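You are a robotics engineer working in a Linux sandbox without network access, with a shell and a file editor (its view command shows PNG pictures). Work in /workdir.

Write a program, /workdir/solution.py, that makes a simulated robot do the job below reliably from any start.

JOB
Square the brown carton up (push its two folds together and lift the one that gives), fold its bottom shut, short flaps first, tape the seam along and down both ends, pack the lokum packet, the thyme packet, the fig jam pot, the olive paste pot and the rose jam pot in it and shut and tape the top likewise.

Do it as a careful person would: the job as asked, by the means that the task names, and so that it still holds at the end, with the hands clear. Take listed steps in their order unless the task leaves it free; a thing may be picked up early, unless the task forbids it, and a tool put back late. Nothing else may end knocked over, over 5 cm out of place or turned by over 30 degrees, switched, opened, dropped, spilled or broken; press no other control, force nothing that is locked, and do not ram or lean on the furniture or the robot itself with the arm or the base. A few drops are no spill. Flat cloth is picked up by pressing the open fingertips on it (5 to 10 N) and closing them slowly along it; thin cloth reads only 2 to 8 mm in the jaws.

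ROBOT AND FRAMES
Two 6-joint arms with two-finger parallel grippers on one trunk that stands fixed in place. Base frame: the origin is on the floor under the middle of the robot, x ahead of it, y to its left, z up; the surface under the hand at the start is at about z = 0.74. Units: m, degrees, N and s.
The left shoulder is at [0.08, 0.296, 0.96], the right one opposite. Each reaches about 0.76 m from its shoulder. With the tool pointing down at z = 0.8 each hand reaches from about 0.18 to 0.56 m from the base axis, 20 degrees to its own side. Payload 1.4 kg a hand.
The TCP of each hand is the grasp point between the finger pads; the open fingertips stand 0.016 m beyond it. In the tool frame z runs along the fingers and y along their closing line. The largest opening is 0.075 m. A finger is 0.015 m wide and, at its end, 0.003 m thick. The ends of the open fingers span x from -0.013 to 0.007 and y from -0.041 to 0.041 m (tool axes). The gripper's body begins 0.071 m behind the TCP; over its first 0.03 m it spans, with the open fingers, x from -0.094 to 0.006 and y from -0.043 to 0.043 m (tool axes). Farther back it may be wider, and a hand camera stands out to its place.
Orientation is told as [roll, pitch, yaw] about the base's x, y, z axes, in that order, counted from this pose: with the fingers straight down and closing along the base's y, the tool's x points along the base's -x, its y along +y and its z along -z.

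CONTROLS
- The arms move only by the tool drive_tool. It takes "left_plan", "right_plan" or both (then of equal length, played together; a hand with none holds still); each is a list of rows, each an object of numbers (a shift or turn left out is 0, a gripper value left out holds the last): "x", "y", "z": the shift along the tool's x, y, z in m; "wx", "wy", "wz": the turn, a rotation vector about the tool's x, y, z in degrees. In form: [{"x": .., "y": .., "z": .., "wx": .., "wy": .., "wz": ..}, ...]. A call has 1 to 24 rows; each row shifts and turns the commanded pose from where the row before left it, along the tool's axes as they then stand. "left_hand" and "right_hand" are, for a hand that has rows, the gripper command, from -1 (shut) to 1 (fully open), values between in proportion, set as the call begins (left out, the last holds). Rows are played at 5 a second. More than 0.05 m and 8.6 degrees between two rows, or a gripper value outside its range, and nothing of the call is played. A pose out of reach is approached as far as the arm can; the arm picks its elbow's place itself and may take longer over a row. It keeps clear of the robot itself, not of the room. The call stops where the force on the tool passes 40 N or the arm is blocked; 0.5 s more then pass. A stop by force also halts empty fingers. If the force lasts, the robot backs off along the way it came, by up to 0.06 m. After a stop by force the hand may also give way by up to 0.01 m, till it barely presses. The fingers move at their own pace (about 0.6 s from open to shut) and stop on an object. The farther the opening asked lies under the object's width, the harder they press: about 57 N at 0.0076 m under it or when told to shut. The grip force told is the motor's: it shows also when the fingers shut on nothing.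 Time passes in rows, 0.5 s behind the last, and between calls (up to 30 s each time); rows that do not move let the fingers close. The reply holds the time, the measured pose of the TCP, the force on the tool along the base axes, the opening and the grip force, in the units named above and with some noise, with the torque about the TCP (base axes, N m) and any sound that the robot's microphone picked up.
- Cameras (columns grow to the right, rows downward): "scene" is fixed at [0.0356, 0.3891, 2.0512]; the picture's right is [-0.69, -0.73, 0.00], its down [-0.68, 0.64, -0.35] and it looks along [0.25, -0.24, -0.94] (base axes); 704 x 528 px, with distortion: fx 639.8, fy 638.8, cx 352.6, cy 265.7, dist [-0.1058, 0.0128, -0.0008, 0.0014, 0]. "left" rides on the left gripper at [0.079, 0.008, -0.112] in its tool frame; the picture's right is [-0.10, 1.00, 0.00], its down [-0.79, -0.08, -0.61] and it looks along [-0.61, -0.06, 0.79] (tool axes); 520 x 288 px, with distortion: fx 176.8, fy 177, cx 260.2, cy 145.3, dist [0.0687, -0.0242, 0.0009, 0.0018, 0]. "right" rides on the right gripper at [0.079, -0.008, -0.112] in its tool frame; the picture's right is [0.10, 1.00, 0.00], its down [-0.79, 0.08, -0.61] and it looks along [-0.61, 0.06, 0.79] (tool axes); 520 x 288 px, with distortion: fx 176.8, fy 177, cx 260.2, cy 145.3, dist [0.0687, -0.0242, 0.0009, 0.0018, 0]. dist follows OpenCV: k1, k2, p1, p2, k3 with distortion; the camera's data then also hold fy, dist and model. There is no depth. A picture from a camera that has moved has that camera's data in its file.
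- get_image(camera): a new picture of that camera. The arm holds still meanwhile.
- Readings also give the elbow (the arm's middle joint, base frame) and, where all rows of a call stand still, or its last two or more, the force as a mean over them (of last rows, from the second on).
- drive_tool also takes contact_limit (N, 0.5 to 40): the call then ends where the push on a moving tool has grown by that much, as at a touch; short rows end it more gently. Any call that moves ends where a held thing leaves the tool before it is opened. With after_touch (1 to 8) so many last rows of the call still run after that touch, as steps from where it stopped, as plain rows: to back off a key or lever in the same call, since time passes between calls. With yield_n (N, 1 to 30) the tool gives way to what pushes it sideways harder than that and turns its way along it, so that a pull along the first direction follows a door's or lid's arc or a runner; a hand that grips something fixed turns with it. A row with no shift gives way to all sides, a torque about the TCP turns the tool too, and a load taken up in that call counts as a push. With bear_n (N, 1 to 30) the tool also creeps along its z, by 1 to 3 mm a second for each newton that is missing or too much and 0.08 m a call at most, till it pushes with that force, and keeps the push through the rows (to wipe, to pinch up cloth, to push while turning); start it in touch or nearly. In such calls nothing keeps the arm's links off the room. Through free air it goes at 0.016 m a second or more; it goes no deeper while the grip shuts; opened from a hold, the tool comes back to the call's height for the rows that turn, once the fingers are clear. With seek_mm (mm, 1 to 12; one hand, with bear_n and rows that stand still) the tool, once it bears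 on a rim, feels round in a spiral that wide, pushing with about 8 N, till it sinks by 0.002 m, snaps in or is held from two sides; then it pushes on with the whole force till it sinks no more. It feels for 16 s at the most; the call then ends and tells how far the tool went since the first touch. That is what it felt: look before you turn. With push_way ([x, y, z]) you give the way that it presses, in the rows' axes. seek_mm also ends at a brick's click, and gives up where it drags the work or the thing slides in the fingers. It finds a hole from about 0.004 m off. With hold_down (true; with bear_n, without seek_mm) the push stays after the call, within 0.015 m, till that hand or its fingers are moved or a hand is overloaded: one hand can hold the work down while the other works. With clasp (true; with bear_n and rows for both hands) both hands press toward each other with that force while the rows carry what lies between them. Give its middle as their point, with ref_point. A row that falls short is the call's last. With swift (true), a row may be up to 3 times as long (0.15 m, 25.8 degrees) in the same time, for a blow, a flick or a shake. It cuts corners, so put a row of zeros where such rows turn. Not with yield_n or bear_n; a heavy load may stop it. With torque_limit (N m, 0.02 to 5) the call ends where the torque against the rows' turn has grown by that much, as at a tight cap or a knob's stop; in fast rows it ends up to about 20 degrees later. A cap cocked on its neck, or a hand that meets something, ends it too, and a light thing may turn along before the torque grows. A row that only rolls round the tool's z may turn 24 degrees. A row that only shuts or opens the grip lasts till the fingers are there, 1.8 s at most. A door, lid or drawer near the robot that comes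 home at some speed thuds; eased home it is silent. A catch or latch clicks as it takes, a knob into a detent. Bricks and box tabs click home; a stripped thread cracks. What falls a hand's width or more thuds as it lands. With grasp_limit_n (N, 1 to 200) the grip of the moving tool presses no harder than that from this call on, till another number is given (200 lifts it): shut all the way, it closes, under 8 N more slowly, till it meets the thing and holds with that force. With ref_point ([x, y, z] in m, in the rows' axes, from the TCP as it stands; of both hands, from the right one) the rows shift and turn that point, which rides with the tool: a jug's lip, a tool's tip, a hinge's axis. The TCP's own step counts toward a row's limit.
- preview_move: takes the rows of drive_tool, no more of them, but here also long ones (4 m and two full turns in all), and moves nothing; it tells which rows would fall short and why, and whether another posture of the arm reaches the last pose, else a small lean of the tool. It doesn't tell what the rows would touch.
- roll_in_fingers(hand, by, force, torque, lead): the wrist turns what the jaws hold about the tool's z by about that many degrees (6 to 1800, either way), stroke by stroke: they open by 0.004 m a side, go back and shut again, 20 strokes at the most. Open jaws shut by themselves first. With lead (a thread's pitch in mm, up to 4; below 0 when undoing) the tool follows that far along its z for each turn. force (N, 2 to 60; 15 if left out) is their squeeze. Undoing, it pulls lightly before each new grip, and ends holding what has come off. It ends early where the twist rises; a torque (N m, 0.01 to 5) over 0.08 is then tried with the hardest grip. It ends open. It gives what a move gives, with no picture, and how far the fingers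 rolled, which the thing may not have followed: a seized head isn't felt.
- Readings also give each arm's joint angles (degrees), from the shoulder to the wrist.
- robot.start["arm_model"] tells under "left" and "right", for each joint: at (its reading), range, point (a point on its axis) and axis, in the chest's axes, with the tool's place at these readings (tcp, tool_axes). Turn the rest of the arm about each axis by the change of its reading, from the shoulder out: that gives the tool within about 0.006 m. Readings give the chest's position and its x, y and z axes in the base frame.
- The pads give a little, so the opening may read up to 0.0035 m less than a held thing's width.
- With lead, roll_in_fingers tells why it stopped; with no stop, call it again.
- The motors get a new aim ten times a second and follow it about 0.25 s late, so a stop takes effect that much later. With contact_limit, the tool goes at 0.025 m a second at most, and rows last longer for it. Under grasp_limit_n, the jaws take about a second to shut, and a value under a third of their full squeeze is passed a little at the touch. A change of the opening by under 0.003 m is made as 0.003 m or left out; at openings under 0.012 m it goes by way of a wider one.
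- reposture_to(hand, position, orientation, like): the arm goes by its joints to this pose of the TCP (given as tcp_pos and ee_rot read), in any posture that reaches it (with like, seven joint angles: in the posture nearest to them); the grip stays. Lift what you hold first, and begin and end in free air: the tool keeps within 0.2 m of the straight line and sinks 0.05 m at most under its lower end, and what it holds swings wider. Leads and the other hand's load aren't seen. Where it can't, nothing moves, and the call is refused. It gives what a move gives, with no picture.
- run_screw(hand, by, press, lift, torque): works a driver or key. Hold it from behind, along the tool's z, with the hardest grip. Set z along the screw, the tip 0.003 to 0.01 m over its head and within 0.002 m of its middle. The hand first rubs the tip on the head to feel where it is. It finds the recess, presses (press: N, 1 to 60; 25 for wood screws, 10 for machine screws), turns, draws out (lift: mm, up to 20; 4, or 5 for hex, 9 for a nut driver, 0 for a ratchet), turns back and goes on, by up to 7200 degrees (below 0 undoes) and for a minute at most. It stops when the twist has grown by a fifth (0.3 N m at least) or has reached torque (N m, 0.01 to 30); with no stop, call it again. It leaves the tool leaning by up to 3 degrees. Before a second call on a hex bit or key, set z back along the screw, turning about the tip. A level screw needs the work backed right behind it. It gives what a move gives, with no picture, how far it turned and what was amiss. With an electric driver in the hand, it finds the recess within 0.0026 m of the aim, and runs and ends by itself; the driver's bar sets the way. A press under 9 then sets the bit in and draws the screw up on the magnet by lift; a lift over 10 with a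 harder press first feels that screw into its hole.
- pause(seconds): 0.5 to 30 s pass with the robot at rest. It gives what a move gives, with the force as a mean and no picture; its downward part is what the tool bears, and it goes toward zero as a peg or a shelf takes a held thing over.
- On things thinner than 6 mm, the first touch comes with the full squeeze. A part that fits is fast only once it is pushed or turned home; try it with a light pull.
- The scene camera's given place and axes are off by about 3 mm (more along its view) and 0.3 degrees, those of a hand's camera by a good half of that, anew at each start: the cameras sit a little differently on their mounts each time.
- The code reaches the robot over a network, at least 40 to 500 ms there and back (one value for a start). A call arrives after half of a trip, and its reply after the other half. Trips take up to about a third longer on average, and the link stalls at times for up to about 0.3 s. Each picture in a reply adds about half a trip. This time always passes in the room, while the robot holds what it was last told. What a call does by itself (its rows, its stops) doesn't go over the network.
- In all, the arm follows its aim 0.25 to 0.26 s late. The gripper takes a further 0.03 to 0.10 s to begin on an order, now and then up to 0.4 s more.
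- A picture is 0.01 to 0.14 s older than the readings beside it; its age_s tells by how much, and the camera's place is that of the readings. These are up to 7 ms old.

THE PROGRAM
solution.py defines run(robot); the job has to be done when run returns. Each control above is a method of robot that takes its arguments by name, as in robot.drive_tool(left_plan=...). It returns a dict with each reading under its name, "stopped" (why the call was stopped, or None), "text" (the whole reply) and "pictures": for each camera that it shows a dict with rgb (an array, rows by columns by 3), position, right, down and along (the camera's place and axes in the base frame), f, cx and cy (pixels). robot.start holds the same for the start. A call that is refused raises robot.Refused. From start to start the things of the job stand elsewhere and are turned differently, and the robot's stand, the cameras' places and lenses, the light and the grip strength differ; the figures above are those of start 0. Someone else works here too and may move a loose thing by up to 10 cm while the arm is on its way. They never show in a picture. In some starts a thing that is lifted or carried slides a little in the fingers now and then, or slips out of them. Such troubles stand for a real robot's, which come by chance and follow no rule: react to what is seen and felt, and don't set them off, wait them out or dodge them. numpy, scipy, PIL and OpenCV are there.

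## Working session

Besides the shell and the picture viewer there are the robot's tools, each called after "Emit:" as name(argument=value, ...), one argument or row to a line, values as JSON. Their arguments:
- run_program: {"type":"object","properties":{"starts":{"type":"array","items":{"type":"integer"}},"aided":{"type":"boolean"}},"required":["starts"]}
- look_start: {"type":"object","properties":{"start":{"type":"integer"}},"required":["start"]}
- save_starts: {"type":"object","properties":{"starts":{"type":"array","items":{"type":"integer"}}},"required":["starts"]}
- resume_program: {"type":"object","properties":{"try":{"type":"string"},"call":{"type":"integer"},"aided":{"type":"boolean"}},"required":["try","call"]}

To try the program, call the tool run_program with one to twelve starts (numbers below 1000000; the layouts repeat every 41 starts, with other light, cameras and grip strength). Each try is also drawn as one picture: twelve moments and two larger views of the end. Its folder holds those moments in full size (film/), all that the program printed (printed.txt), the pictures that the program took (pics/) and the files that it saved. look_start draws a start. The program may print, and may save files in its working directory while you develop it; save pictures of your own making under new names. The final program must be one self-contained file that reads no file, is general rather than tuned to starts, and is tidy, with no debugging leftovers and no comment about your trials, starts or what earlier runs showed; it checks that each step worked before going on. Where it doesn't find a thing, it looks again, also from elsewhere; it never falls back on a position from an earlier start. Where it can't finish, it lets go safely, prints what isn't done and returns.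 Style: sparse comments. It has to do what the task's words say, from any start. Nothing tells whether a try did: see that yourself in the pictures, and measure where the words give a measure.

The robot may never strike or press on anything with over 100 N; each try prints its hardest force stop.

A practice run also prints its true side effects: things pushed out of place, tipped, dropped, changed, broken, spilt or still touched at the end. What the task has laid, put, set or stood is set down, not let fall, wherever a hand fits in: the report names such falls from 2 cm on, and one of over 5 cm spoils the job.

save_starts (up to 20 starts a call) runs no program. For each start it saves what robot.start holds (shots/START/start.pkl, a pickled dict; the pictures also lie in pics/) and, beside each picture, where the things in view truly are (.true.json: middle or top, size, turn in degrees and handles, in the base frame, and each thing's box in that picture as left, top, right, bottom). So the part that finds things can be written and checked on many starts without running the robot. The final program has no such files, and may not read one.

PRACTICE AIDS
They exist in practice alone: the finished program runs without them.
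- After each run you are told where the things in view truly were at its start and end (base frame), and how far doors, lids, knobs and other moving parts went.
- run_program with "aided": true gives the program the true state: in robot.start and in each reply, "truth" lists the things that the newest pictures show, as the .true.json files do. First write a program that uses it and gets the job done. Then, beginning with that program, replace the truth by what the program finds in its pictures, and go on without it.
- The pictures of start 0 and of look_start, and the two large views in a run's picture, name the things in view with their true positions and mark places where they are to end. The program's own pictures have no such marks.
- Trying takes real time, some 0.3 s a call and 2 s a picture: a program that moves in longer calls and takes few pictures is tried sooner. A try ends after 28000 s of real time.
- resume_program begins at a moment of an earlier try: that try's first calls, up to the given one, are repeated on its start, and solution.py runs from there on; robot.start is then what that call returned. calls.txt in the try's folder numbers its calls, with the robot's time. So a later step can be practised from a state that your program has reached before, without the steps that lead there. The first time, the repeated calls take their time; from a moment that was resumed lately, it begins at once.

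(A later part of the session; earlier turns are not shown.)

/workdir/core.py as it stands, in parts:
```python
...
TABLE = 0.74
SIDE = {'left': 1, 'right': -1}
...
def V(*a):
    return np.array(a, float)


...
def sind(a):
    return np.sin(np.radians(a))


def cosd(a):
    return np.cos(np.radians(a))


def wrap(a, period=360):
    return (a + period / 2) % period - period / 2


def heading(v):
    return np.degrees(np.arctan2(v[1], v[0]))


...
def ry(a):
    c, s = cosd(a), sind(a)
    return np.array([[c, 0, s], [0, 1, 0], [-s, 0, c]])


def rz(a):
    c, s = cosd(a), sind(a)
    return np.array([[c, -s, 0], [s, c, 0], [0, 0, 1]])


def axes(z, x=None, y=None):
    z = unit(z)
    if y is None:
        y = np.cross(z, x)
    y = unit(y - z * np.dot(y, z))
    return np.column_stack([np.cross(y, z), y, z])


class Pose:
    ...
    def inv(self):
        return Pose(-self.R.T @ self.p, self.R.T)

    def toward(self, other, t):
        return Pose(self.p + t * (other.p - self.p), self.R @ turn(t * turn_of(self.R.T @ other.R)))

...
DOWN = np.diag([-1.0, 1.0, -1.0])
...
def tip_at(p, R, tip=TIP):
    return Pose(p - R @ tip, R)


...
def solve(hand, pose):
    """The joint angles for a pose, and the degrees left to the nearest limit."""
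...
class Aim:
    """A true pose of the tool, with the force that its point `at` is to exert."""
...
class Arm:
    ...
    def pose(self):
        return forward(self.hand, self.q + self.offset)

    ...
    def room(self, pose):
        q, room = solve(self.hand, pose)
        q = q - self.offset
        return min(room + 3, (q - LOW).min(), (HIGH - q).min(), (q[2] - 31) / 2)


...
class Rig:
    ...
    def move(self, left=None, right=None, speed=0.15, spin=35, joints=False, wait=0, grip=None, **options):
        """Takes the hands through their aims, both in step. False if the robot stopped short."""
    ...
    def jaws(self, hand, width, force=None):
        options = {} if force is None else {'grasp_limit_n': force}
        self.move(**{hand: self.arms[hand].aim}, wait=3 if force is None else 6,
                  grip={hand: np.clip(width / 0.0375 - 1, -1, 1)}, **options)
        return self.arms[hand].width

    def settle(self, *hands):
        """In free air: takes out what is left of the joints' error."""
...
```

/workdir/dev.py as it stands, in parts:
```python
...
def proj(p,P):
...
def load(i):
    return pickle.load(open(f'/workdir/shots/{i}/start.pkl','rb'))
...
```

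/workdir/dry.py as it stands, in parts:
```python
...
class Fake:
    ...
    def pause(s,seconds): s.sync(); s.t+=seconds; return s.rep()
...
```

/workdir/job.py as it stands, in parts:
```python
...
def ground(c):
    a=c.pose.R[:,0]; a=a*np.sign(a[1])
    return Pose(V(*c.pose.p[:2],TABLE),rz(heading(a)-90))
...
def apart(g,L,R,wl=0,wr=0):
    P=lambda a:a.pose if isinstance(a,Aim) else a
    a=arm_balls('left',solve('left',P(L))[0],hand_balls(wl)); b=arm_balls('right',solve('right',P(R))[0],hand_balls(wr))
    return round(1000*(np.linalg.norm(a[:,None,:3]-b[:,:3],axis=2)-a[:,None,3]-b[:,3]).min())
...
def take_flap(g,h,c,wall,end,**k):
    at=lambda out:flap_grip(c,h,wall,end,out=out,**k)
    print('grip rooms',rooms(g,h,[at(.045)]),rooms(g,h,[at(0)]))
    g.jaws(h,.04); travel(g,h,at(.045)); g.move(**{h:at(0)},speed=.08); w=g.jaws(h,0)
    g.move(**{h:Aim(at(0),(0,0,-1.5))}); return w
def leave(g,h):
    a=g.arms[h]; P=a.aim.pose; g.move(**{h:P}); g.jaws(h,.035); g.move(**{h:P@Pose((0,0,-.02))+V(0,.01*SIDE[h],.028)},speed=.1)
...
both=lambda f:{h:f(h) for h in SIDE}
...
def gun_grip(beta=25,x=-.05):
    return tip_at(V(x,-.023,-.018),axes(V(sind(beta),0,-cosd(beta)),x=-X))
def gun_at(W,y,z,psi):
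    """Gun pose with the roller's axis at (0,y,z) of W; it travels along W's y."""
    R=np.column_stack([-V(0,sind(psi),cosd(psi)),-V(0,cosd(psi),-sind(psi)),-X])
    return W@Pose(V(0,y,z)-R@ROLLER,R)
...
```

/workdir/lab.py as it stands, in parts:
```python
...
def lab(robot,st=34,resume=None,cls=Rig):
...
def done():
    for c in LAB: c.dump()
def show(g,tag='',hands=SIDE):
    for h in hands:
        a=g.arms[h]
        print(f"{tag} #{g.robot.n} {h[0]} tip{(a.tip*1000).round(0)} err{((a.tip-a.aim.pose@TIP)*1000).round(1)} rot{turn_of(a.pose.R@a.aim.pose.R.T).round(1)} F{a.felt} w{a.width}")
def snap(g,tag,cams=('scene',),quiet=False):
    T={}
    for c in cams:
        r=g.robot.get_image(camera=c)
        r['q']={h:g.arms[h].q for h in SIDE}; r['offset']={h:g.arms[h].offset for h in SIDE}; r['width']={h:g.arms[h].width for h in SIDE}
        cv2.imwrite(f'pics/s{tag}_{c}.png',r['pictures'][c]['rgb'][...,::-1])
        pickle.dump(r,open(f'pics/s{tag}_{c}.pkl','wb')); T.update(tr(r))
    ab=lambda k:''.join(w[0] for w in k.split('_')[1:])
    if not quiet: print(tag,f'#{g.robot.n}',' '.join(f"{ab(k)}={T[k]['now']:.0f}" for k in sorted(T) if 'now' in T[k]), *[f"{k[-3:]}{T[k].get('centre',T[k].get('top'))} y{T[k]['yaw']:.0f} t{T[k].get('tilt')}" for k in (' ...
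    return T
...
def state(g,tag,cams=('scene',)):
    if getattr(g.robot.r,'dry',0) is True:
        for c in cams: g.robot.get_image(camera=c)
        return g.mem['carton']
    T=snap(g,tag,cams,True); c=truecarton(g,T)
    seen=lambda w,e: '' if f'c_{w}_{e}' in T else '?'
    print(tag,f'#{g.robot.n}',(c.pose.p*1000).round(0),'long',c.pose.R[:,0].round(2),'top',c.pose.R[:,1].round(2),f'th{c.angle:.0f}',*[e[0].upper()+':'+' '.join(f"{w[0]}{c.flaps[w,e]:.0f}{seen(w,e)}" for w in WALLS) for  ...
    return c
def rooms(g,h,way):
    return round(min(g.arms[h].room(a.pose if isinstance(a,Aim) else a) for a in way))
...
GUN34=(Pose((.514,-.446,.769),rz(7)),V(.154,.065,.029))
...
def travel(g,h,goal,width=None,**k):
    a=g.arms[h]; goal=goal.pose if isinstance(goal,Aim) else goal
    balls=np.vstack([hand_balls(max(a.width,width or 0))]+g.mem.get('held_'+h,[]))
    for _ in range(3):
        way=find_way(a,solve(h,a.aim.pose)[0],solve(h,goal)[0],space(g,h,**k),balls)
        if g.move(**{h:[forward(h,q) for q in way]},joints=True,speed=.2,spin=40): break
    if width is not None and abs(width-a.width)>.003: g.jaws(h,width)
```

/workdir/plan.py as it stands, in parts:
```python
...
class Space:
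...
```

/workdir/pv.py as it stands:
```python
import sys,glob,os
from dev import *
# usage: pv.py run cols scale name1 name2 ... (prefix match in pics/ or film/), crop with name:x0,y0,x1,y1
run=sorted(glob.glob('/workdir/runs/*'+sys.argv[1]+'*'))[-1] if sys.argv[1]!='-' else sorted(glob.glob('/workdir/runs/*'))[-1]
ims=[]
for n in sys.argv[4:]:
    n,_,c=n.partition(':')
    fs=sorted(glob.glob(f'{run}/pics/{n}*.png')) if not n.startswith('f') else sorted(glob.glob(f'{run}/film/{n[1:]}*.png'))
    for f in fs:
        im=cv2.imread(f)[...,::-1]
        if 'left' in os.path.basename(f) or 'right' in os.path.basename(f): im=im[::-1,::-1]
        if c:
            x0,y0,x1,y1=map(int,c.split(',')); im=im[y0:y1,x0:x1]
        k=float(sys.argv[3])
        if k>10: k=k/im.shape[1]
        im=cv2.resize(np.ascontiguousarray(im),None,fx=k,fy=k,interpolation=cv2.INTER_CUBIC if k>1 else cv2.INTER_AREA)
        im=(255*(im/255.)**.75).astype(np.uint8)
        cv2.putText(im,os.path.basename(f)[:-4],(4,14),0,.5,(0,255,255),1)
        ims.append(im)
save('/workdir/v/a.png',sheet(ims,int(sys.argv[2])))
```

```bash
cd /workdir; cat > t.py <<'E'
from job import *
a=Arm('right')
for c,h in (((.42,-.12),30),((.42,-.12),60),((.42,-.12),0)):
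    W=Pose((*c,TABLE),rz(h)); G=gun_grip(25); top=.1765
    path=[(-.135,top-.06,-15),(-.1155,top,0),(-.1,top+.012,20),(.1,top+.012,50),(.1155,top,70),(.1155,top-.06,70),(.14,top-.06,30)]
    for p in path:
        P=gun_at(W,*p)@G; print(h,p,P.p.round(2),P.R[:,2].round(2),solve('right',P)[0].round(0),round(a.room(P)))
E
python t.py
```

```text
30 (-0.135, 0.11649999999999999, -15) [ 0.53 -0.31  1.04] [ 0.73  0.55 -0.41] [-17.   8. 120.  -1.  43. 167.] -49
30 (-0.1155, 0.1765, 0) [ 0.5  -0.25  1.12] [ 0.78  0.45 -0.42] [ -6.  -9. 121.   8.  58. 163.] -45
30 (-0.1, 0.1885, 20) [ 0.46 -0.17  1.13] [ 0.86  0.33 -0.4 ] [ 12. -20. 128.   5.  82. 155.] -37
30 (0.1, 0.1885, 50) [0.31 0.08 1.08] [ 0.95  0.17 -0.27] [ 74.   2. 120.   0. 150. 156.] -38
30 (0.1155, 0.1765, 70) [0.28 0.14 1.02] [ 0.98  0.11 -0.14] [ 81.  20. 119. -19. 163. 137.] -19
30 (0.1155, 0.11649999999999999, 70) [0.28 0.14 0.96] [ 0.98  0.11 -0.14] [ 81.  29. 123. -32. 163. 137.] -19
30 (0.14, 0.11649999999999999, 30) [0.32 0.07 1.05] [ 0.89  0.27 -0.37] [ 70.   1. 129.  -6. 139. 174.] -56
60 (-0.135, 0.11649999999999999, -15) [ 0.61 -0.23  1.04] [ 0.36  0.84 -0.41] [ -9.  41.  67.  43.  28. 138.] -20
60 (-0.1155, 0.1765, 0) [ 0.55 -0.19  1.12] [ 0.45  0.78 -0.42] [ -5.  19.  86.  33.  35. 138.] -20
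60 (-0.1, 0.1885, 20) [ 0.48 -0.15  1.13] [ 0.58  0.71 -0.4 ] [  2.  -2. 111.  14.  46. 134.] -16
60 (0.1, 0.1885, 50) [0.22 0.   1.08] [ 0.73  0.62 -0.27] [ 71. -39. 151.  -5. 120. 136.] -18
60 (0.1155, 0.1765, 70) [0.17 0.03 1.02] [ 0.8   0.59 -0.14] [ 90. -19. 163. -40. 143. 119.] -1
60 (0.1155, 0.11649999999999999, 70) [0.17 0.03 0.96] [ 0.8   0.59 -0.14] [ 90.   5. 169. -70. 143. 119.] -1
60 (0.14, 0.11649999999999999, 30) [ 0.24 -0.01  1.05] [ 0.64  0.68 -0.37] [ 62. -37. 157.  -7. 104. 153.] -35
0 (-0.135, 0.11649999999999999, -15) [ 0.42 -0.34  1.04] [ 0.91  0.11 -0.41] [ -14.  -27.  152.   -9.   71. -172.] -54
0 (-0.1155, 0.1765, 0) [ 0.42 -0.27  1.12] [ 0.91  0.   -0.42] [   9.  -32.  137.   11.   98. -176.] -58
0 (-0.1, 0.1885, 20) [ 0.42 -0.18  1.13] [ 0.91 -0.14 -0.4 ] [ 33. -23. 128.  15. 128. 178.] -60
0 (0.1, 0.1885, 50) [0.42 0.11 1.08] [ 0.91 -0.32 -0.27] [  66.   45.   52.   67.  164. -159.] -41
0 (0.1155, 0.1765, 70) [0.42 0.17 1.02] [ 0.91 -0.4  -0.14] [  69.   76.   14.  107.  171. -146.] -28
0 (0.1155, 0.11649999999999999, 70) [0.42 0.17 0.96] [ 0.91 -0.4  -0.14] [  69.   82.   14.  101.  171. -146.] -28
0 (0.14, 0.11649999999999999, 30) [0.42 0.09 1.05] [ 0.91 -0.21 -0.37] [  64.   34.   79.   38.  155. -154.] -36
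```

```bash
cd /workdir; cat dev.py; cat > t.py <<'E'
from dev import *
import numpy as np, cv2
ims=[]
for s in range(40):
    r=load(s); c=r['pictures']['scene']
    xs=np.linspace(.9,.1,200); ys=np.linspace(.1,-.8,225)
    P=np.stack([*np.meshgrid(xs,ys,indexing='ij'),np.full((200,225),.78)],-1)
    uv=proj(c,P.reshape(-1,3)).reshape(200,225,2).astype(np.float32)
    im=cv2.remap(c['rgb'],uv[...,0],uv[...,1],cv2.INTER_LINEAR)[...,::-1].copy()
    cv2.putText(im,str(s),(3,14),0,.5,(0,255,255),1); cv2.circle(im,(100,210),4,(0,255,0),-1); ims.append(im)
cv2.imwrite('v/a.png',np.vstack([np.hstack(ims[i:i+8]) for i in range(0,40,8)]))
E
python t.py
```

```text
import pickle, json, numpy as np, cv2
def proj(p,P):
    P=np.asarray(P,float); d=P-np.asarray(p['position'])
    x=d@np.asarray(p['right']); y=d@np.asarray(p['down']); z=d@np.asarray(p['along'])
    z=np.where(z>1e-3,z,np.nan)
    x=x/z;y=y/z
    k1,k2,p1,p2,k3=p.get('dist',[0]*5)
    r=x*x+y*y
    r=np.where(r<3.2,r,np.nan)
    g=1+k1*r+k2*r*r+k3*r**3
    u=x*g+2*p1*x*y+p2*(r+2*x*x); v=y*g+p1*(r+2*y*y)+2*p2*x*y
    return np.stack([p['f']*u+p['cx'],p.get('fy',p['f'])*v+p['cy']],-1)
def top(p,z=0.745,x0=0.05,x1=0.95,y0=-0.8,y1=0.6,res=0.002):
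    xs=np.arange(x1,x0,-res); ys=np.arange(y1,y0,-res)
    X,Y=np.meshgrid(xs,ys,indexing='ij')
    uv=np.nan_to_num(proj(p,np.stack([X,Y,np.full_like(X,z)],-1)),nan=-10).astype(np.float32)
    return cv2.remap(p['rgb'],uv[...,0],uv[...,1],cv2.INTER_CUBIC)
def load(i):
    return pickle.load(open(f'/workdir/shots/{i}/start.pkl','rb'))
def truth(i):
    T={}
    for c in ['scene','left','right']:
        for t in json.load(open(f'/workdir/shots/{i}/pics/000_{c}.true.json'))['things']: T[t['name']]=t
    return T
def save(n,im): cv2.imwrite(n,im[...,::-1] if im.ndim==3 else im)
def sheet(ims,cols):
    h=max(i.shape[0] for i in ims); w=max(i.shape[1] for i in ims)
    out=np.zeros((h*((len(ims)+cols-1)//cols),w*cols,3),np.uint8)
    for k,i in enumerate(ims):
        if i.ndim==2: i=np.dstack([i]*3)
        out[k//cols*h:k//cols*h+i.shape[0],k%cols*w:k%cols*w+i.shape[1]]=i
    return out
```

View /workdir/v/a.png

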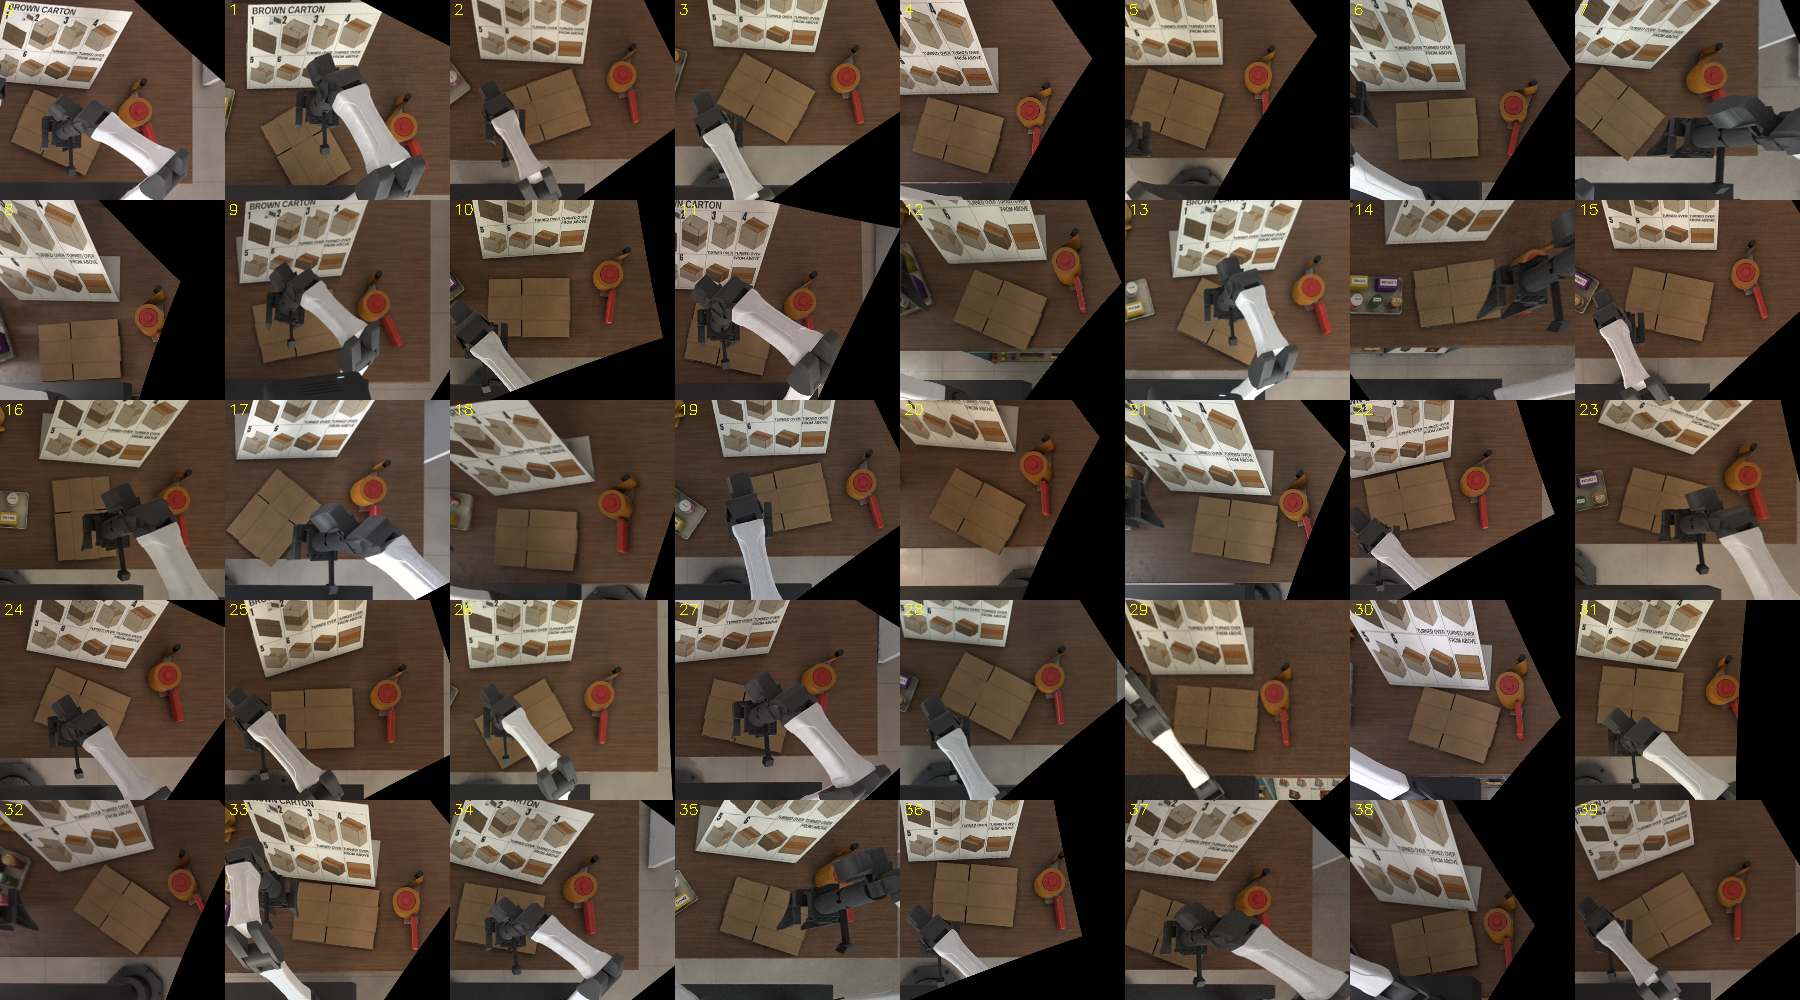

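```bash
cd /workdir; cat > t.py <<'E'
from job import *
import itertools,sys
S=Space(TRUNK+[TOP])
def grip(beta,flip,x=-.05): return tip_at(V(x,-.023,-.018),axes(V(sind(beta),0,-cosd(beta)),x=flip*X))
def score(hand,W,G,top,clear=False):
    a=Arm(hand); out=[]
    for y,z,lo,hi in [(-.13,top-.06,-60,-5),(-.1155,top,-30,0),(.1155,top,60,85),(.1155,top-.06,60,90),(.14,top-.06,30,30)]:
        best=max((a.room(gun_at(W,y,z,p)@G),p) for p in np.linspace(lo,hi,4 if lo<hi else 1))
        out.append(best)
        if best[0]<0 and not clear: break
    return out
for hand,flip in (('right',-1),('right',1),('left',-1),('left',1)):
    res=[]
    for cx,cy,h,beta in itertools.product((.34,.40,.46),(-.3,-.2,-.1,0),range(0,360,15),(0,15,30,45)):
        W=Pose((cx,cy,TABLE),rz(h)); G=grip(beta,flip)
        r=min(s[0] for s in score(hand,W,G,.1765))
        if r>0: res.append((min(r,min(s[0] for s in score(hand,W,G,.109))),cx,cy,h,beta))
    res.sort(reverse=True); print(hand,flip,len(res))
    for r in res[:10]:
        W=Pose((r[1],r[2],TABLE),rz(r[3])); print('  ',np.round(r,2),[(round(a),round(b)) for a,b in score(hand,W,grip(r[4],flip),.1765,True)])
# pick-up
a=Arm('right')
for p,yaw in (((.514,-.446),7),((.42,-.62),10),((.55,-.6),15),((.45,-.55),-12),((.38,-.6),20)):
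    print(p,yaw,[[round(a.room(Pose((*p,.769),rz(yaw))@grip(b,f))) for b in (-45,-30,0,15,30,45)] for f in (-1,1)])
E
time python t.py
```

```text
right -1 1
   [-1.29  0.34 -0.2  75.   15.  ] [(13, -5), (13, 0), (2, 85), (8, 90), (10, 30)]
right 1 167
   [30.1  0.4  0.  45.  15. ] [(40, -5), (36, 0), (30, 60), (30, 60), (41, 30)]
   [29.5   0.34  0.   60.   15.  ] [(39, -5), (36, 0), (31, 60), (31, 60), (45, 30)]
   [29.4   0.46 -0.1  30.   15.  ] [(40, -5), (37, 0), (29, 60), (29, 60), (41, 30)]
   [28.54  0.46  0.   45.   15.  ] [(32, -5), (29, 0), (35, 60), (38, 60), (39, 30)]
   [28.01  0.4  -0.1  45.   15.  ] [(38, -5), (37, 0), (30, 60), (30, 60), (41, 30)]
   [27.45  0.46 -0.3  15.   15.  ] [(38, -5), (36, 0), (31, 60), (31, 60), (41, 30)]
   [26.41  0.46 -0.2  30.   15.  ] [(37, -5), (34, 0), (33, 60), (33, 60), (42, 30)]
   [25.77  0.46  0.   30.    0.  ] [(42, -5), (44, 0), (29, 60), (31, 60), (37, 30)]
   [24.67  0.4   0.   60.   15.  ] [(30, -5), (28, 0), (41, 60), (41, 60), (45, 30)]
   [24.59  0.46 -0.1  45.   15.  ] [(31, -5), (29, 0), (40, 60), (40, 60), (44, 30)]
left -1 0
left 1 73
   [ 32.29   0.4    0.   330.    15.  ] [(35, -5), (32, 0), (35, 60), (35, 60), (46, 30)]
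   [ 29.23   0.46   0.   330.    15.  ] [(32, -5), (29, 0), (34, 60), (37, 60), (38, 30)]
   [ 28.99   0.34  -0.1  315.    15.  ] [(32, -5), (29, 0), (38, 60), (38, 60), (42, 30)]
   [ 27.16   0.4   -0.1  315.    15.  ] [(31, -5), (27, 0), (29, 60), (31, 60), (34, 30)]
   [ 26.97   0.46  -0.1  315.     0.  ] [(36, -5), (33, 0), (27, 60), (29, 60), (33, 30)]
   [ 26.69   0.34  -0.2  300.     0.  ] [(34, -5), (32, 0), (27, 60), (29, 60), (33, 30)]
   [ 25.53   0.34  -0.1  300.     0.  ] [(42, -5), (44, 0), (32, 60), (34, 60), (39, 30)]
   [ 25.51   0.4    0.   315.    15.  ] [(43, -5), (39, 0), (26, 60), (26, 60), (36, 30)]
   [ 25.36   0.34   0.   330.    15.  ] [(36, -5), (34, 0), (34, 60), (34, 60), (41, 30)]
   [ 25.32   0.46   0.   315.     0.  ] [(42, -5), (44, 0), (28, 60), (30, 60), (36, 30)]
(0.514, -0.446) 7 [[-51, -28, 18, 30, 39, 47], [-44, -38, -29, -26, -25, -27]]
(0.42, -0.62) 10 [[-41, -21, 14, 23, 29, 33], [-23, -13, 1, 5, 9, 10]]
(0.55, -0.6) 15 [[-90, -70, -26, -9, 11, 20], [-67, -44, -9, -3, -2, -3]]
(0.45, -0.55) -12 [[-45, -22, 22, 33, 42, 45], [-47, -42, -33, -31, -30, -32]]
(0.38, -0.6) 20 [[-14, 6, 23, 28, 31, 32], [-12, -2, 14, 19, 25, 30]]
real	0m2.576s
user	0m2.715s
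sys	0m0.044s
```

```bash
cd /workdir
cat >> job.py <<'E'
def gun_grip(beta,flip,x=-.05):
    return tip_at(V(x,-.023,-.018),axes(V(sind(beta),0,-cosd(beta)),x=flip*X))
def leaning(az,lean):
    """Tool pointing toward az, lean from the vertical, camera underneath."""
    return rz(az)@ry(-lean)@DOWN
def long_aim(W,h,rim,a,f,r=.056,out=0):
    s=SIDE[h]; n=V(s*cosd(a),0,sind(a)); d=V(-s*sind(a),0,cosd(a))
    R=leaning(-110,50) if s>0 else leaning(10,45)
    return Aim(W@tip_at(V(s*.0718,s*np.interp(a,(40,80),(0,.012)),rim)+r*d+(.007+out)*n,R),-f*(W.R@n))
def frame_of(c,h=45):
    a=c.pose.R[:,0]; return Pose(V(*c.pose.p[:2],TABLE),rz(h+wrap(heading(a)-90-h,180)))
def hold_aim(W,rim,a,f,y=.05,az=-90,lean=25):
    z=rim+.0035+.031*cosd(a)/sind(a)
    return Aim(W@tip_at(V(0,y,z),leaning(az,lean)),(0,0,-f))
E
cat > solution.py <<'E'
import sys
sys.path.insert(0,'/workdir')
from job import *
import lab as L
def pick(g,P,gap=.06):
    print('pick room',rooms(g,'right',[P,P+.07*Z]))
    g.jaws('right',gap); travel(g,'right',P+.07*Z); g.settle('right'); g.move(right=P,speed=.08); print('w',g.jaws('right',0))
def run(robot):
    g=lab(robot,resume=('034',137)); dry=getattr(robot,'dry',0) is True; c=g.mem['carton']
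    W0=ground(c); W=Pose((.41,-.10,TABLE),rz(45))
    G0=Pose((.514,-.446,.769),rz(7)); G1=Pose((.39,-.51,.769),rz(55)); N=gun_grip(25,-1); F=gun_grip(15,1,-.045)
    pick(g,G0@N); snap(g,'g0',['right']) if not dry else 0
    g.move(right=[G0@N+.03*Z],speed=.08); snap(g,'g1',['right','scene']) if not dry else 0; show(g,'',['right'])
    g.move(right=[G1@N+.03*Z,G1@N+.002*Z],speed=.1); g.jaws('right',.06); g.move(right=G1@N+.08*Z)
    L.GUN34=(G1,L.GUN34[1])
    if not dry:
        T=snap(g,'g2',['scene','right'])
    w=take_flap(g,'left',c,'front','bottom',lean=35); P=g.left.aim
    way=[Aim(W0.toward(W,t)@W0.inv()@P.pose,(0,0,-1)) for t in (.33,.67,1)]; print('turn',w,rooms(g,'left',way))
    g.move(left=way,speed=.1); leave(g,'left')
    if dry: c.pose=W@W0.inv()@c.pose; c.flaps['left','bottom']=c.flaps['right','bottom']=92
    c=state(g,'b'); W=frame_of(c)
    A=lambda a,f,**k:both(lambda h:long_aim(W,h,.173,a,f,**k))
    print([apart(g,*A(a,0).values()) for a in range(-15,91,15)],[rooms(g,h,[A(a,0)[h] for a in range(-15,91,15)]+[A(-10,0,out=.02)[h]]) for h in SIDE])
    for h in SIDE: g.jaws(h,0); travel(g,h,A(-10,0,out=.02)[h])
    g.move(**A(-10,0,out=.004),speed=.06)
    for T in (0,30,90):
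        g.move(**both(lambda h:[A(a,np.clip((a+10)/5,0,6))[h] for a in range(60 if T else 0,91,15)]),speed=.06,wait=1); c=state(g,'l')
        if not dry and min(c.flaps['front','bottom'],c.flaps['back','bottom'])<80: return done()
        for _ in range(T//30): g.robot.pause(seconds=30)
        g.move(**both(lambda h:[A(a,0)[h] for a in (75,50,35)]),speed=.08,wait=2); c=state(g,f'r{T}')
    g.move(**both(lambda h:A(35,0,out=.03)[h].pose+V(0,.05*SIDE[h],.02)))
    done()
E
python dry.py | grep -v '^ #'
```

```text
pick room 36
w 0.0
grip rooms 28 30
turn 0.0 25
[144, 116, 88, 60, 37, 21, 12, 8] [28, 42]
dry time 178.20000000000002
```

```bash
cd /workdir; sed -i 's/s\*np.interp(a,(40,80),(0,.012))/s*np.interp(a,(40,80),(0,.02))/' job.py; python dry.py | grep -v '^ #'
```

```text
pick room 36
w 0.0
grip rooms 28 30
turn 0.0 25
[144, 116, 88, 60, 38, 24, 21, 20] [28, 42]
dry time 178.20000000000002
```

Emit:
resume_program(
  try="034_start34",
  call=137,
  aided=true,
)

```text
start 34: the program ran to its end; ended at 248 s after 31 calls; force stops 0; side effects: w carton left bottom is still touched; w carton back bottom is still touched; w carton front bottom is still touched; picture: runs/035_start34/film.png
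truly, at the start (base frame, m): brown carton middle [0.444, -0.048, 0.742], turned -100.0 degrees; lokum packet middle [0.545, 0.395, 0.759], turned -77.0 degrees; brown carton inside top [0.4, -0.04, 0.813], turned -100.0 degrees; thyme packet middle [0.571, 0.278, 0.761], turned -77.0 degrees; fig jam pot middle [0.614, 0.441, 0.765], turned -77.0 degrees; olive paste pot middle [0.632, 0.363, 0.765], turned -77.0 degrees; rose jam pot middle [0.649, 0.285, 0.765], turned -77.0 degrees; brown carton left bottom flap middle [0.368, -0.004, 0.748], turned to 0.0 degrees (shut 90.0, open 0.0); brown carton front bottom flap middle [0.359, -0.033, 0.742], turned to 0.0 degrees (shut 90.0, open 0.0); brown carton back bottom flap middle [0.334, -0.171, 0.751], turned to 0.0 degrees (shut 90.0, open 0.0); brown carton left wall middle [0.449, -0.019, 0.748], turned to 2.0 degrees (shut 90.0, open 0.0); brown carton back wall middle [0.419, -0.186, 0.751], turned to 178.0 degrees (shut 90.0, open 0.0); brown carton left top flap middle [0.53, -0.033, 0.748], turned to 0.0 degrees (shut 90.0, open 0.0); brown carton front top flap middle [0.529, -0.063, 0.742], turned to 0.0 degrees (shut 90.0, open 0.0); brown carton back top flap middle [0.504, -0.201, 0.751], turned to 0.0 degrees (shut 90.0, open 0.0)
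truly, at the end (base frame, m): brown carton middle [0.397, -0.117, 0.861], turned -39.0 degrees; lokum packet middle [0.545, 0.395, 0.759], turned -77.0 degrees; brown carton inside top [0.442, -0.061, 0.905], turned -39.0 degrees; thyme packet middle [0.571, 0.278, 0.761], turned -77.0 degrees; fig jam pot middle [0.614, 0.441, 0.765], turned -77.0 degrees; olive paste pot middle [0.632, 0.363, 0.765], turned -77.0 degrees; rose jam pot middle [0.649, 0.285, 0.765], turned -77.0 degrees; brown carton front bottom flap middle [0.398, -0.116, 0.948], turned to 1.8 degrees (shut 90.0, open 0.0); brown carton left bottom flap middle [0.391, -0.023, 0.906], turned to 93.0 degrees (shut 90.0, open 0.0); brown carton back bottom flap middle [0.47, -0.037, 0.916], turned to 82.9 degrees (shut 90.0, open 0.0); brown carton left wall middle [0.365, 0.0, 0.861], turned to 87.2 degrees (shut 90.0, open 0.0); brown carton right bottom flap middle [0.497, -0.103, 0.907], turned to 90.4 degrees (shut 90.0, open 0.0); brown carton back wall middle [0.491, -0.009, 0.86], turned to 92.8 degrees (shut 90.0, open 0.0); brown carton right wall middle [0.524, -0.127, 0.861], turned to 87.2 degrees (shut 90.0, open 0.0); brown carton front top flap middle [0.394, -0.121, 0.775], turned to -6.0 degrees (shut 90.0, open 0.0); brown carton left top flap middle [0.364, 0.0, 0.778], turned to -0.1 degrees (shut 90.0, open 0.0)
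truly, parts that move: brown carton left bottom flap turns from 90 (shut) to 0 (open) degrees: 0 at the start, 0 to 152.5 on the way, 93 at the end; brown carton front bottom flap turns from 90 (shut) to 0 (open) degrees: 0 at the start, -6.6 to 2.2 on the way, 1.8 at the end; brown carton back bottom flap turns from 90 (shut) to 0 (open) degrees: 0 at the start, -1.4 to 86.4 on the way, 82.9 at the end; brown carton left wall turns from 90 (shut) to 0 (open) degrees: 2 at the start, 2 to 87.4 on the way, 87.2 at the end; brown carton back wall turns from 90 (shut) to 0 (open) degrees: 178 at the start, 92.6 to 178 on the way, 92.8 at the end; brown carton left top flap turns from 90 (shut) to 0 (open) degrees: 0 at the start, -0.1 to 0 on the way, -0.1 at the end; brown carton front top flap turns from 90 (shut) to 0 (open) degrees: 0 at the start, -8.1 to 0.2 on the way, -6 at the end; brown carton back top flap turns from 90 (shut) to 0 (open) degrees: 0 at the start, 0 to 16.2 on the way, 16.2 at the end
pick room 36
w 0.0217
g0 #143 bb=-1 bw=93 fb=-7 lb=105 lt=-0 lw=87 rb=105 rw=87 c[0.347, -0.118, 0.861] y-90 t90 gun[0.514, -0.443, 0.769] y5 t0
g1 #146 bb=-1 bw=93 fb=-7 lb=105 lt=-0 lw=87 rb=105 rw=87 c[0.347, -0.118, 0.861] y-90 t90 gun[0.501, -0.439, 0.779] y5 t4
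 #146 r tip[ 452. -471.  762.] err[-15.7   4.  -19. ] rot[ 0.5  3.5 -0.6] F[-0.3  0.  -8.3] w0.0217
g2 #151 bb=-1 bw=93 fb=-7 lb=105 lt=-0 lw=87 rb=105 rw=87 c[0.347, -0.118, 0.861] y-90 t90 gun[0.397, -0.505, 0.769] y54 t0
grip rooms 28 30
turn 0.0024 25
b #161 [418. -93. 861.] long [ 0.71 -0.71  0.  ] top [ 0. -0. -1.] th87 B:f-6 r105 b-1 l104 T:f0 r-0? b1? l-0 
[144, 116, 88, 60, 38, 24, 21, 20] [27, 43]
l #168 [443. -66. 860.] long [ 0.77 -0.64 -0.  ] top [-0.01 -0.01 -1.  ] th87 B:f2 r90 b86 l93 T:f-8 r-0? b1? l-0
```

```bash
cd /workdir; ls runs/035_start34/film; tail -12 runs/035_start34/calls.txt; python - <<'E'
import cv2,glob,numpy as np
f=sorted(glob.glob('runs/035_start34/film/*'))
ims=[cv2.imread(x) for x in f[-4:]]; print(ims[0].shape)
cv2.imwrite('v/a.png',np.vstack([np.hstack(ims[:2]),np.hstack(ims[2:])]))
E
```

```text
00_157s.png
01_167s.png
02_198s.png
03_202s.png
04_213s.png
05_213s.png
06_218s.png
07_230s.png
08_233s.png
09_248s.png
10_248s.png
11_248s.png
157 229.7 s drive_tool
158 230.4 s drive_tool
159 232.2 s drive_tool
160 233.4 s drive_tool
161 233.5 s get_image
162 235.1 s drive_tool
163 238.5 s drive_tool
164 240.3 s drive_tool
165 243.0 s drive_tool
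166 244.1 s drive_tool
167 247.7 s drive_tool
168 247.8 s get_image
(400, 640, 3)
```

View /workdir/v/a.png

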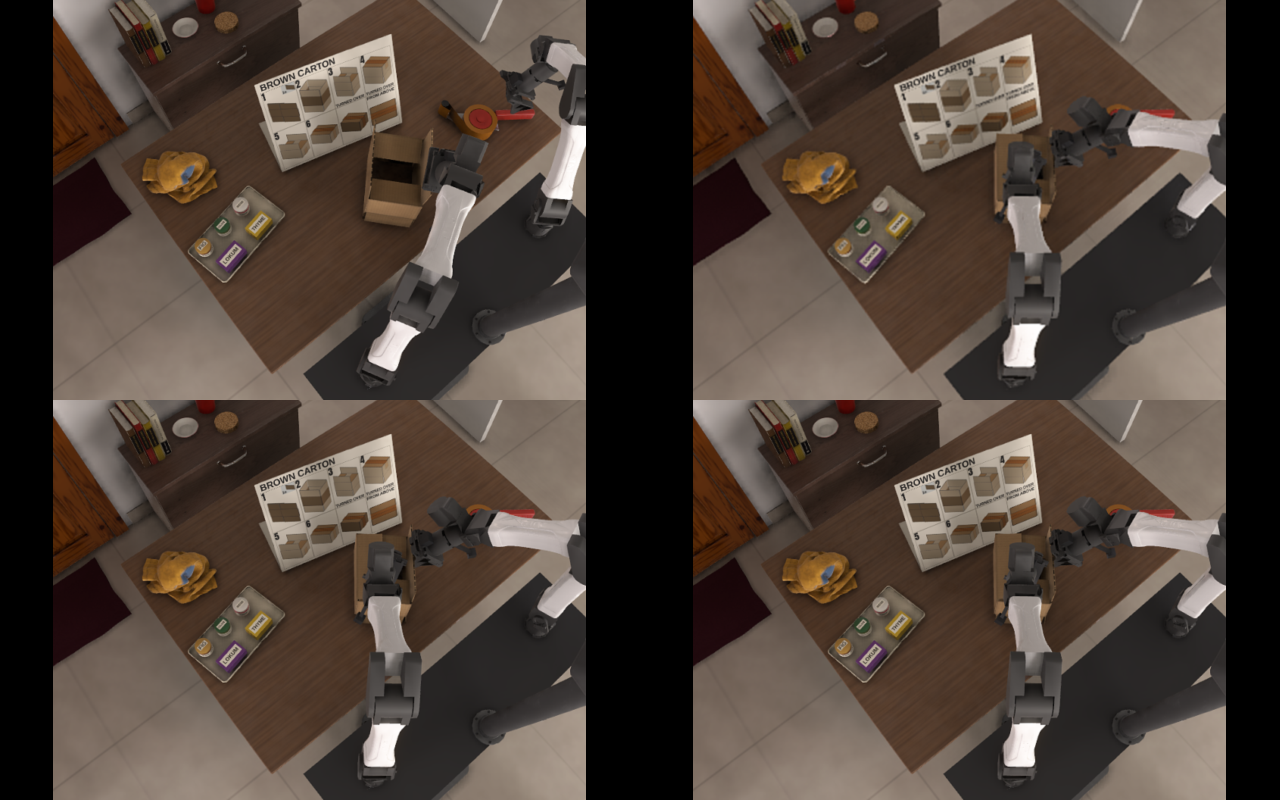

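```bash
cd /workdir; cat > t.py <<'E'
from job import *
S=pickle.load(open('runs/035_start34/state.pkl','rb'))
for n in (165,166,167,168):
    d=pickle.loads(S[n]); c=d['mem']['carton']; W=frame_of(c)
    for h,a in d['arms'].items(): print(n,h,(W.inv()@a.tip*1000).round(0),(W.inv()@(a.aim.pose@TIP)*1000).round(0),a.felt,a.aim.force.round(1))
E
python t.py; python pv.py 035 2 2 sl_scene:250,120,560,330 sg1_right
```

```text
165 left [108.   2. 225.] [108.   0. 223.] [-5.2  2.8 -0.7] [0. 0. 0.]
165 right [-111.    1.  224.] [-108.    0.  223.] [ 4.4 -0.6  2.4] [0. 0. 0.]
166 left [ 94.   2. 221.] [ 92.  -0. 226.] [ 0.4  1.4 -1.4] [0. 0. 0.]
166 right [-96.   1. 222.] [-92.  -0. 226.] [-2.9 -1.3 -1.8] [0. 0. 0.]
167 left [ 34.  15. 186.] [ 16.  20. 180.] [1.  0.7 6.9] [-0. -0. -6.]
167 right [-36.  -9. 171.] [-16. -20. 180.] [-2.9 -2.9  9.7] [ 0.  0. -6.]
168 left [ -2.  14. 186.] [-20.  20. 180.] [1.  0.7 6.9] [-0. -0. -6.]
168 right [-74.  -5. 171.] [-55. -17. 180.] [-2.9 -2.9  9.7] [ 0.  0. -6.]
```

View /workdir/v/a.png

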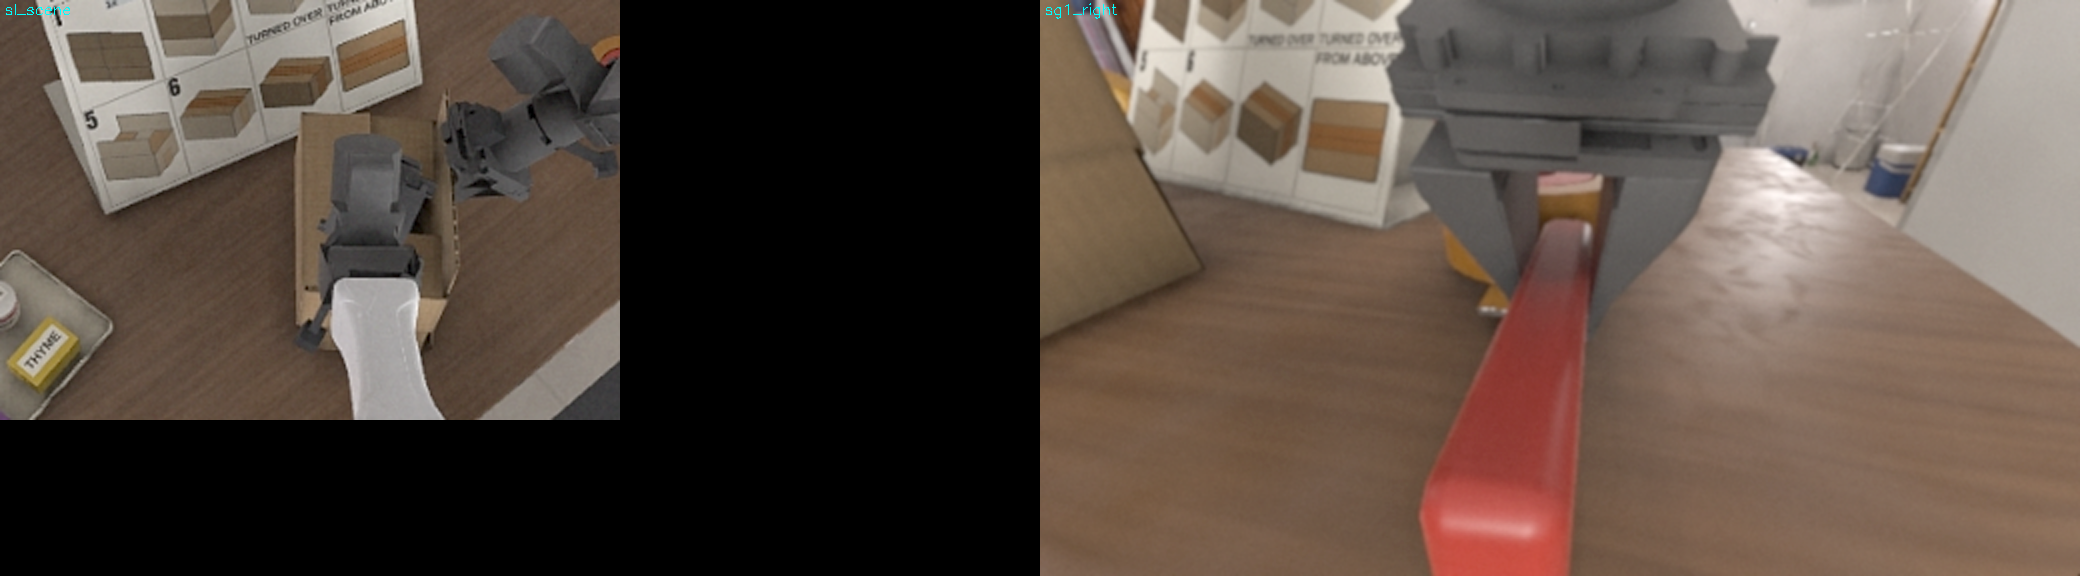

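```bash
cd /workdir
cat > solution.py <<'E'
import sys
sys.path.insert(0,'/workdir')
from job import *
def run(robot):
    g=lab(robot,resume=('035',166)); dry=getattr(robot,'dry',0) is True; c=g.mem['carton']
    W=frame_of(c)
    A=lambda a,f,**k:both(lambda h:long_aim(W,h,.173,a,f,r=.062,**k))
    def tips(): print('   ',*[f"{h[0]}{(W.inv()@g.arms[h].tip*1000).round(0)} F{(W.R.T@g.arms[h].felt).round(0)}" for h in SIDE])
    for a in (-5,0,8,16,25,35,45,60,75,90):
        g.move(**A(a,np.clip((a+10)/5,0,6)),speed=.06,wait=1); tips(); c=state(g,f'l{a}')
        if not dry and abs(c.flaps['front','bottom']-c.flaps['back','bottom'])>40: return done()
    for T in (0,30,90):
        g.move(**both(lambda h:[A(a,6)[h] for a in (75,90)]),speed=.06,wait=1)
        for _ in range(T//30): g.robot.pause(seconds=30)
        g.move(**both(lambda h:[A(a,0)[h] for a in (75,50,35)]),speed=.08,wait=2); c=state(g,f'r{T}')
    g.move(**both(lambda h:A(35,0,out=.03)[h].pose+V(0,.05*SIDE[h],.02)))
    done()
E
python dry.py | grep -v '^ #' | tail -1
```

```text
dry time 145.70000000000002
```

Emit:
resume_program(
  try="035_start34",
  call=166,
  aided=true,
)

```text
start 34: the program ran to its end; ended at 253 s after 16 calls; force stops 0; side effects: w carton is still touched; w carton back bottom is still touched; w carton front bottom is still touched; picture: runs/036_start34/film.png
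truly, at the start (base frame, m): brown carton middle [0.444, -0.048, 0.742], turned -100.0 degrees; lokum packet middle [0.545, 0.395, 0.759], turned -77.0 degrees; brown carton inside top [0.4, -0.04, 0.813], turned -100.0 degrees; thyme packet middle [0.571, 0.278, 0.761], turned -77.0 degrees; fig jam pot middle [0.614, 0.441, 0.765], turned -77.0 degrees; olive paste pot middle [0.632, 0.363, 0.765], turned -77.0 degrees; rose jam pot middle [0.649, 0.285, 0.765], turned -77.0 degrees; brown carton left bottom flap middle [0.368, -0.004, 0.748], turned to 0.0 degrees (shut 90.0, open 0.0); brown carton front bottom flap middle [0.359, -0.033, 0.742], turned to 0.0 degrees (shut 90.0, open 0.0); brown carton back bottom flap middle [0.334, -0.171, 0.751], turned to 0.0 degrees (shut 90.0, open 0.0); brown carton left wall middle [0.449, -0.019, 0.748], turned to 2.0 degrees (shut 90.0, open 0.0); brown carton back wall middle [0.419, -0.186, 0.751], turned to 178.0 degrees (shut 90.0, open 0.0); brown carton left top flap middle [0.53, -0.033, 0.748], turned to 0.0 degrees (shut 90.0, open 0.0); brown carton front top flap middle [0.529, -0.063, 0.742], turned to 0.0 degrees (shut 90.0, open 0.0); brown carton back top flap middle [0.504, -0.201, 0.751], turned to 0.0 degrees (shut 90.0, open 0.0)
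truly, at the end (base frame, m): brown carton middle [0.374, -0.134, 0.861], turned -41.0 degrees; lokum packet middle [0.545, 0.395, 0.759], turned -77.0 degrees; brown carton inside top [0.421, -0.08, 0.906], turned -41.0 degrees; thyme packet middle [0.571, 0.278, 0.761], turned -77.0 degrees; fig jam pot middle [0.614, 0.441, 0.765], turned -77.0 degrees; olive paste pot middle [0.632, 0.363, 0.765], turned -77.0 degrees; rose jam pot middle [0.649, 0.285, 0.765], turned -77.0 degrees; brown carton back bottom flap middle [0.454, -0.053, 0.932], turned to 55.3 degrees (shut 90.0, open 0.0); brown carton front bottom flap middle [0.378, -0.13, 0.947], turned to 9.1 degrees (shut 90.0, open 0.0); brown carton left bottom flap middle [0.372, -0.039, 0.901], turned to 102.3 degrees (shut 90.0, open 0.0); brown carton back wall middle [0.474, -0.031, 0.861], turned to 92.8 degrees (shut 90.0, open 0.0); brown carton right bottom flap middle [0.475, -0.125, 0.901], turned to 101.3 degrees (shut 90.0, open 0.0); brown carton left wall middle [0.347, -0.015, 0.861], turned to 87.2 degrees (shut 90.0, open 0.0); brown carton right wall middle [0.5, -0.149, 0.861], turned to 87.2 degrees (shut 90.0, open 0.0); brown carton front top flap middle [0.374, -0.134, 0.775], turned to -0.6 degrees (shut 90.0, open 0.0); brown carton back top flap middle [0.472, -0.032, 0.775], turned to 3.6 degrees (shut 90.0, open 0.0)
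truly, parts that move: brown carton left bottom flap turns from 90 (shut) to 0 (open) degrees: 0 at the start, 0 to 104.7 on the way, 102.3 at the end; brown carton front bottom flap turns from 90 (shut) to 0 (open) degrees: 0 at the start, -6.6 to 15.6 on the way, 9.1 at the end; brown carton back bottom flap turns from 90 (shut) to 0 (open) degrees: 0 at the start, -1.4 to 55.3 on the way, 55.3 at the end; brown carton left wall turns from 90 (shut) to 0 (open) degrees: 2 at the start, 2 to 87.2 on the way, 87.2 at the end; brown carton back wall turns from 90 (shut) to 0 (open) degrees: 178 at the start, 92.8 to 178 on the way, 92.8 at the end; brown carton left top flap turns from 90 (shut) to 0 (open) degrees: 0 at the start, -0.1 to 0 on the way, -0.1 at the end; brown carton front top flap turns from 90 (shut) to 0 (open) degrees: 0 at the start, -0.6 to 0.8 on the way, -0.6 at the end; brown carton back top flap turns from 90 (shut) to 0 (open) degrees: 0 at the start, 0 to 3.6 on the way, 3.6 at the end
    l[ 80.   1. 229.] F[ 0. -0. -3.] r[-82.  -2. 236.] F[-3.  1. -2.]
l-5 #168 [418. -94. 861.] long [ 0.71 -0.71  0.  ] top [-0. -0. -1.] th87 B:f-6 r105 b-1 l104 T:f0 r-0? b1? l-0 
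    l[ 73.   1. 231.] F[ 2. -3. -1.] r[-77.  -3. 236.] F[-4.  1. -2.]
l0 #170 [418. -93. 862.] long [ 0.71 -0.71  0.  ] top [ 0.  0. -1.] th87 B:f-2 r105 b2 l104 T:f0 r-0? b1? l-0 
    l[ 68.   1. 230.] F[ 3. -1. -2.] r[-68.  -2. 236.] F[-7.  1. -2.]
l8 #172 [418. -93. 861.] long [ 0.71 -0.7   0.  ] top [-0. -0. -1.] th87 B:f4 r105 b7 l104 T:f0 r-0? b1? l-0 
    l[ 59.   1. 229.] F[ 7. -6.  2.] r[-61.  -0. 232.] F[-9.  1. -0.]
l16 #174 [417. -93. 861.] long [ 0.71 -0.7  -0.  ] top [-0. -0. -1.] th87 B:f12 r104 b13 l104 T:f1 r-0? b1? l-0 
    l[ 55.   1. 229.] F[ 8. -6.  4.] r[-60.   1. 223.] F[-8. -0.  1.]
l25 #176 [417. -93. 861.] long [ 0.71 -0.7  -0.  ] top [-0. -0. -1.] th87 B:f15 r104 b16 l104 T:f1 r-0? b1? l-0 
    l[ 51.   0. 225.] F[ 9. -4.  5.] r[-61.   3. 209.] F[-11.  -0.   0.]
l35 #178 [419. -91. 861.] long [ 0.71 -0.7  -0.  ] top [-0.  0. -1.] th87 B:f16 r104 b24 l104 T:f-0 r-0? b1? l-0 
    l[ 48.   1. 221.] F[ 7. -3.  5.] r[-64.   3. 192.] F[-10.   0.  -0.]
l45 #180 [421. -89. 861.] long [ 0.71 -0.7  -0.  ] top [-0. -0. -1.] th87 B:f9 r104 b31 l104 T:f-0 r-0? b1? l-0 
    l[ 40.   5. 209.] F[ 6. -4.  5.] r[-59.  -0. 176.] F[-8.  3.  1.]
l60 #182 [424. -82. 861.] long [ 0.75 -0.66 -0.  ] top [-0.  0. -1.] th87 B:f9 r101 b55 l102 T:f-1 r-0? b4 l-0?
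```

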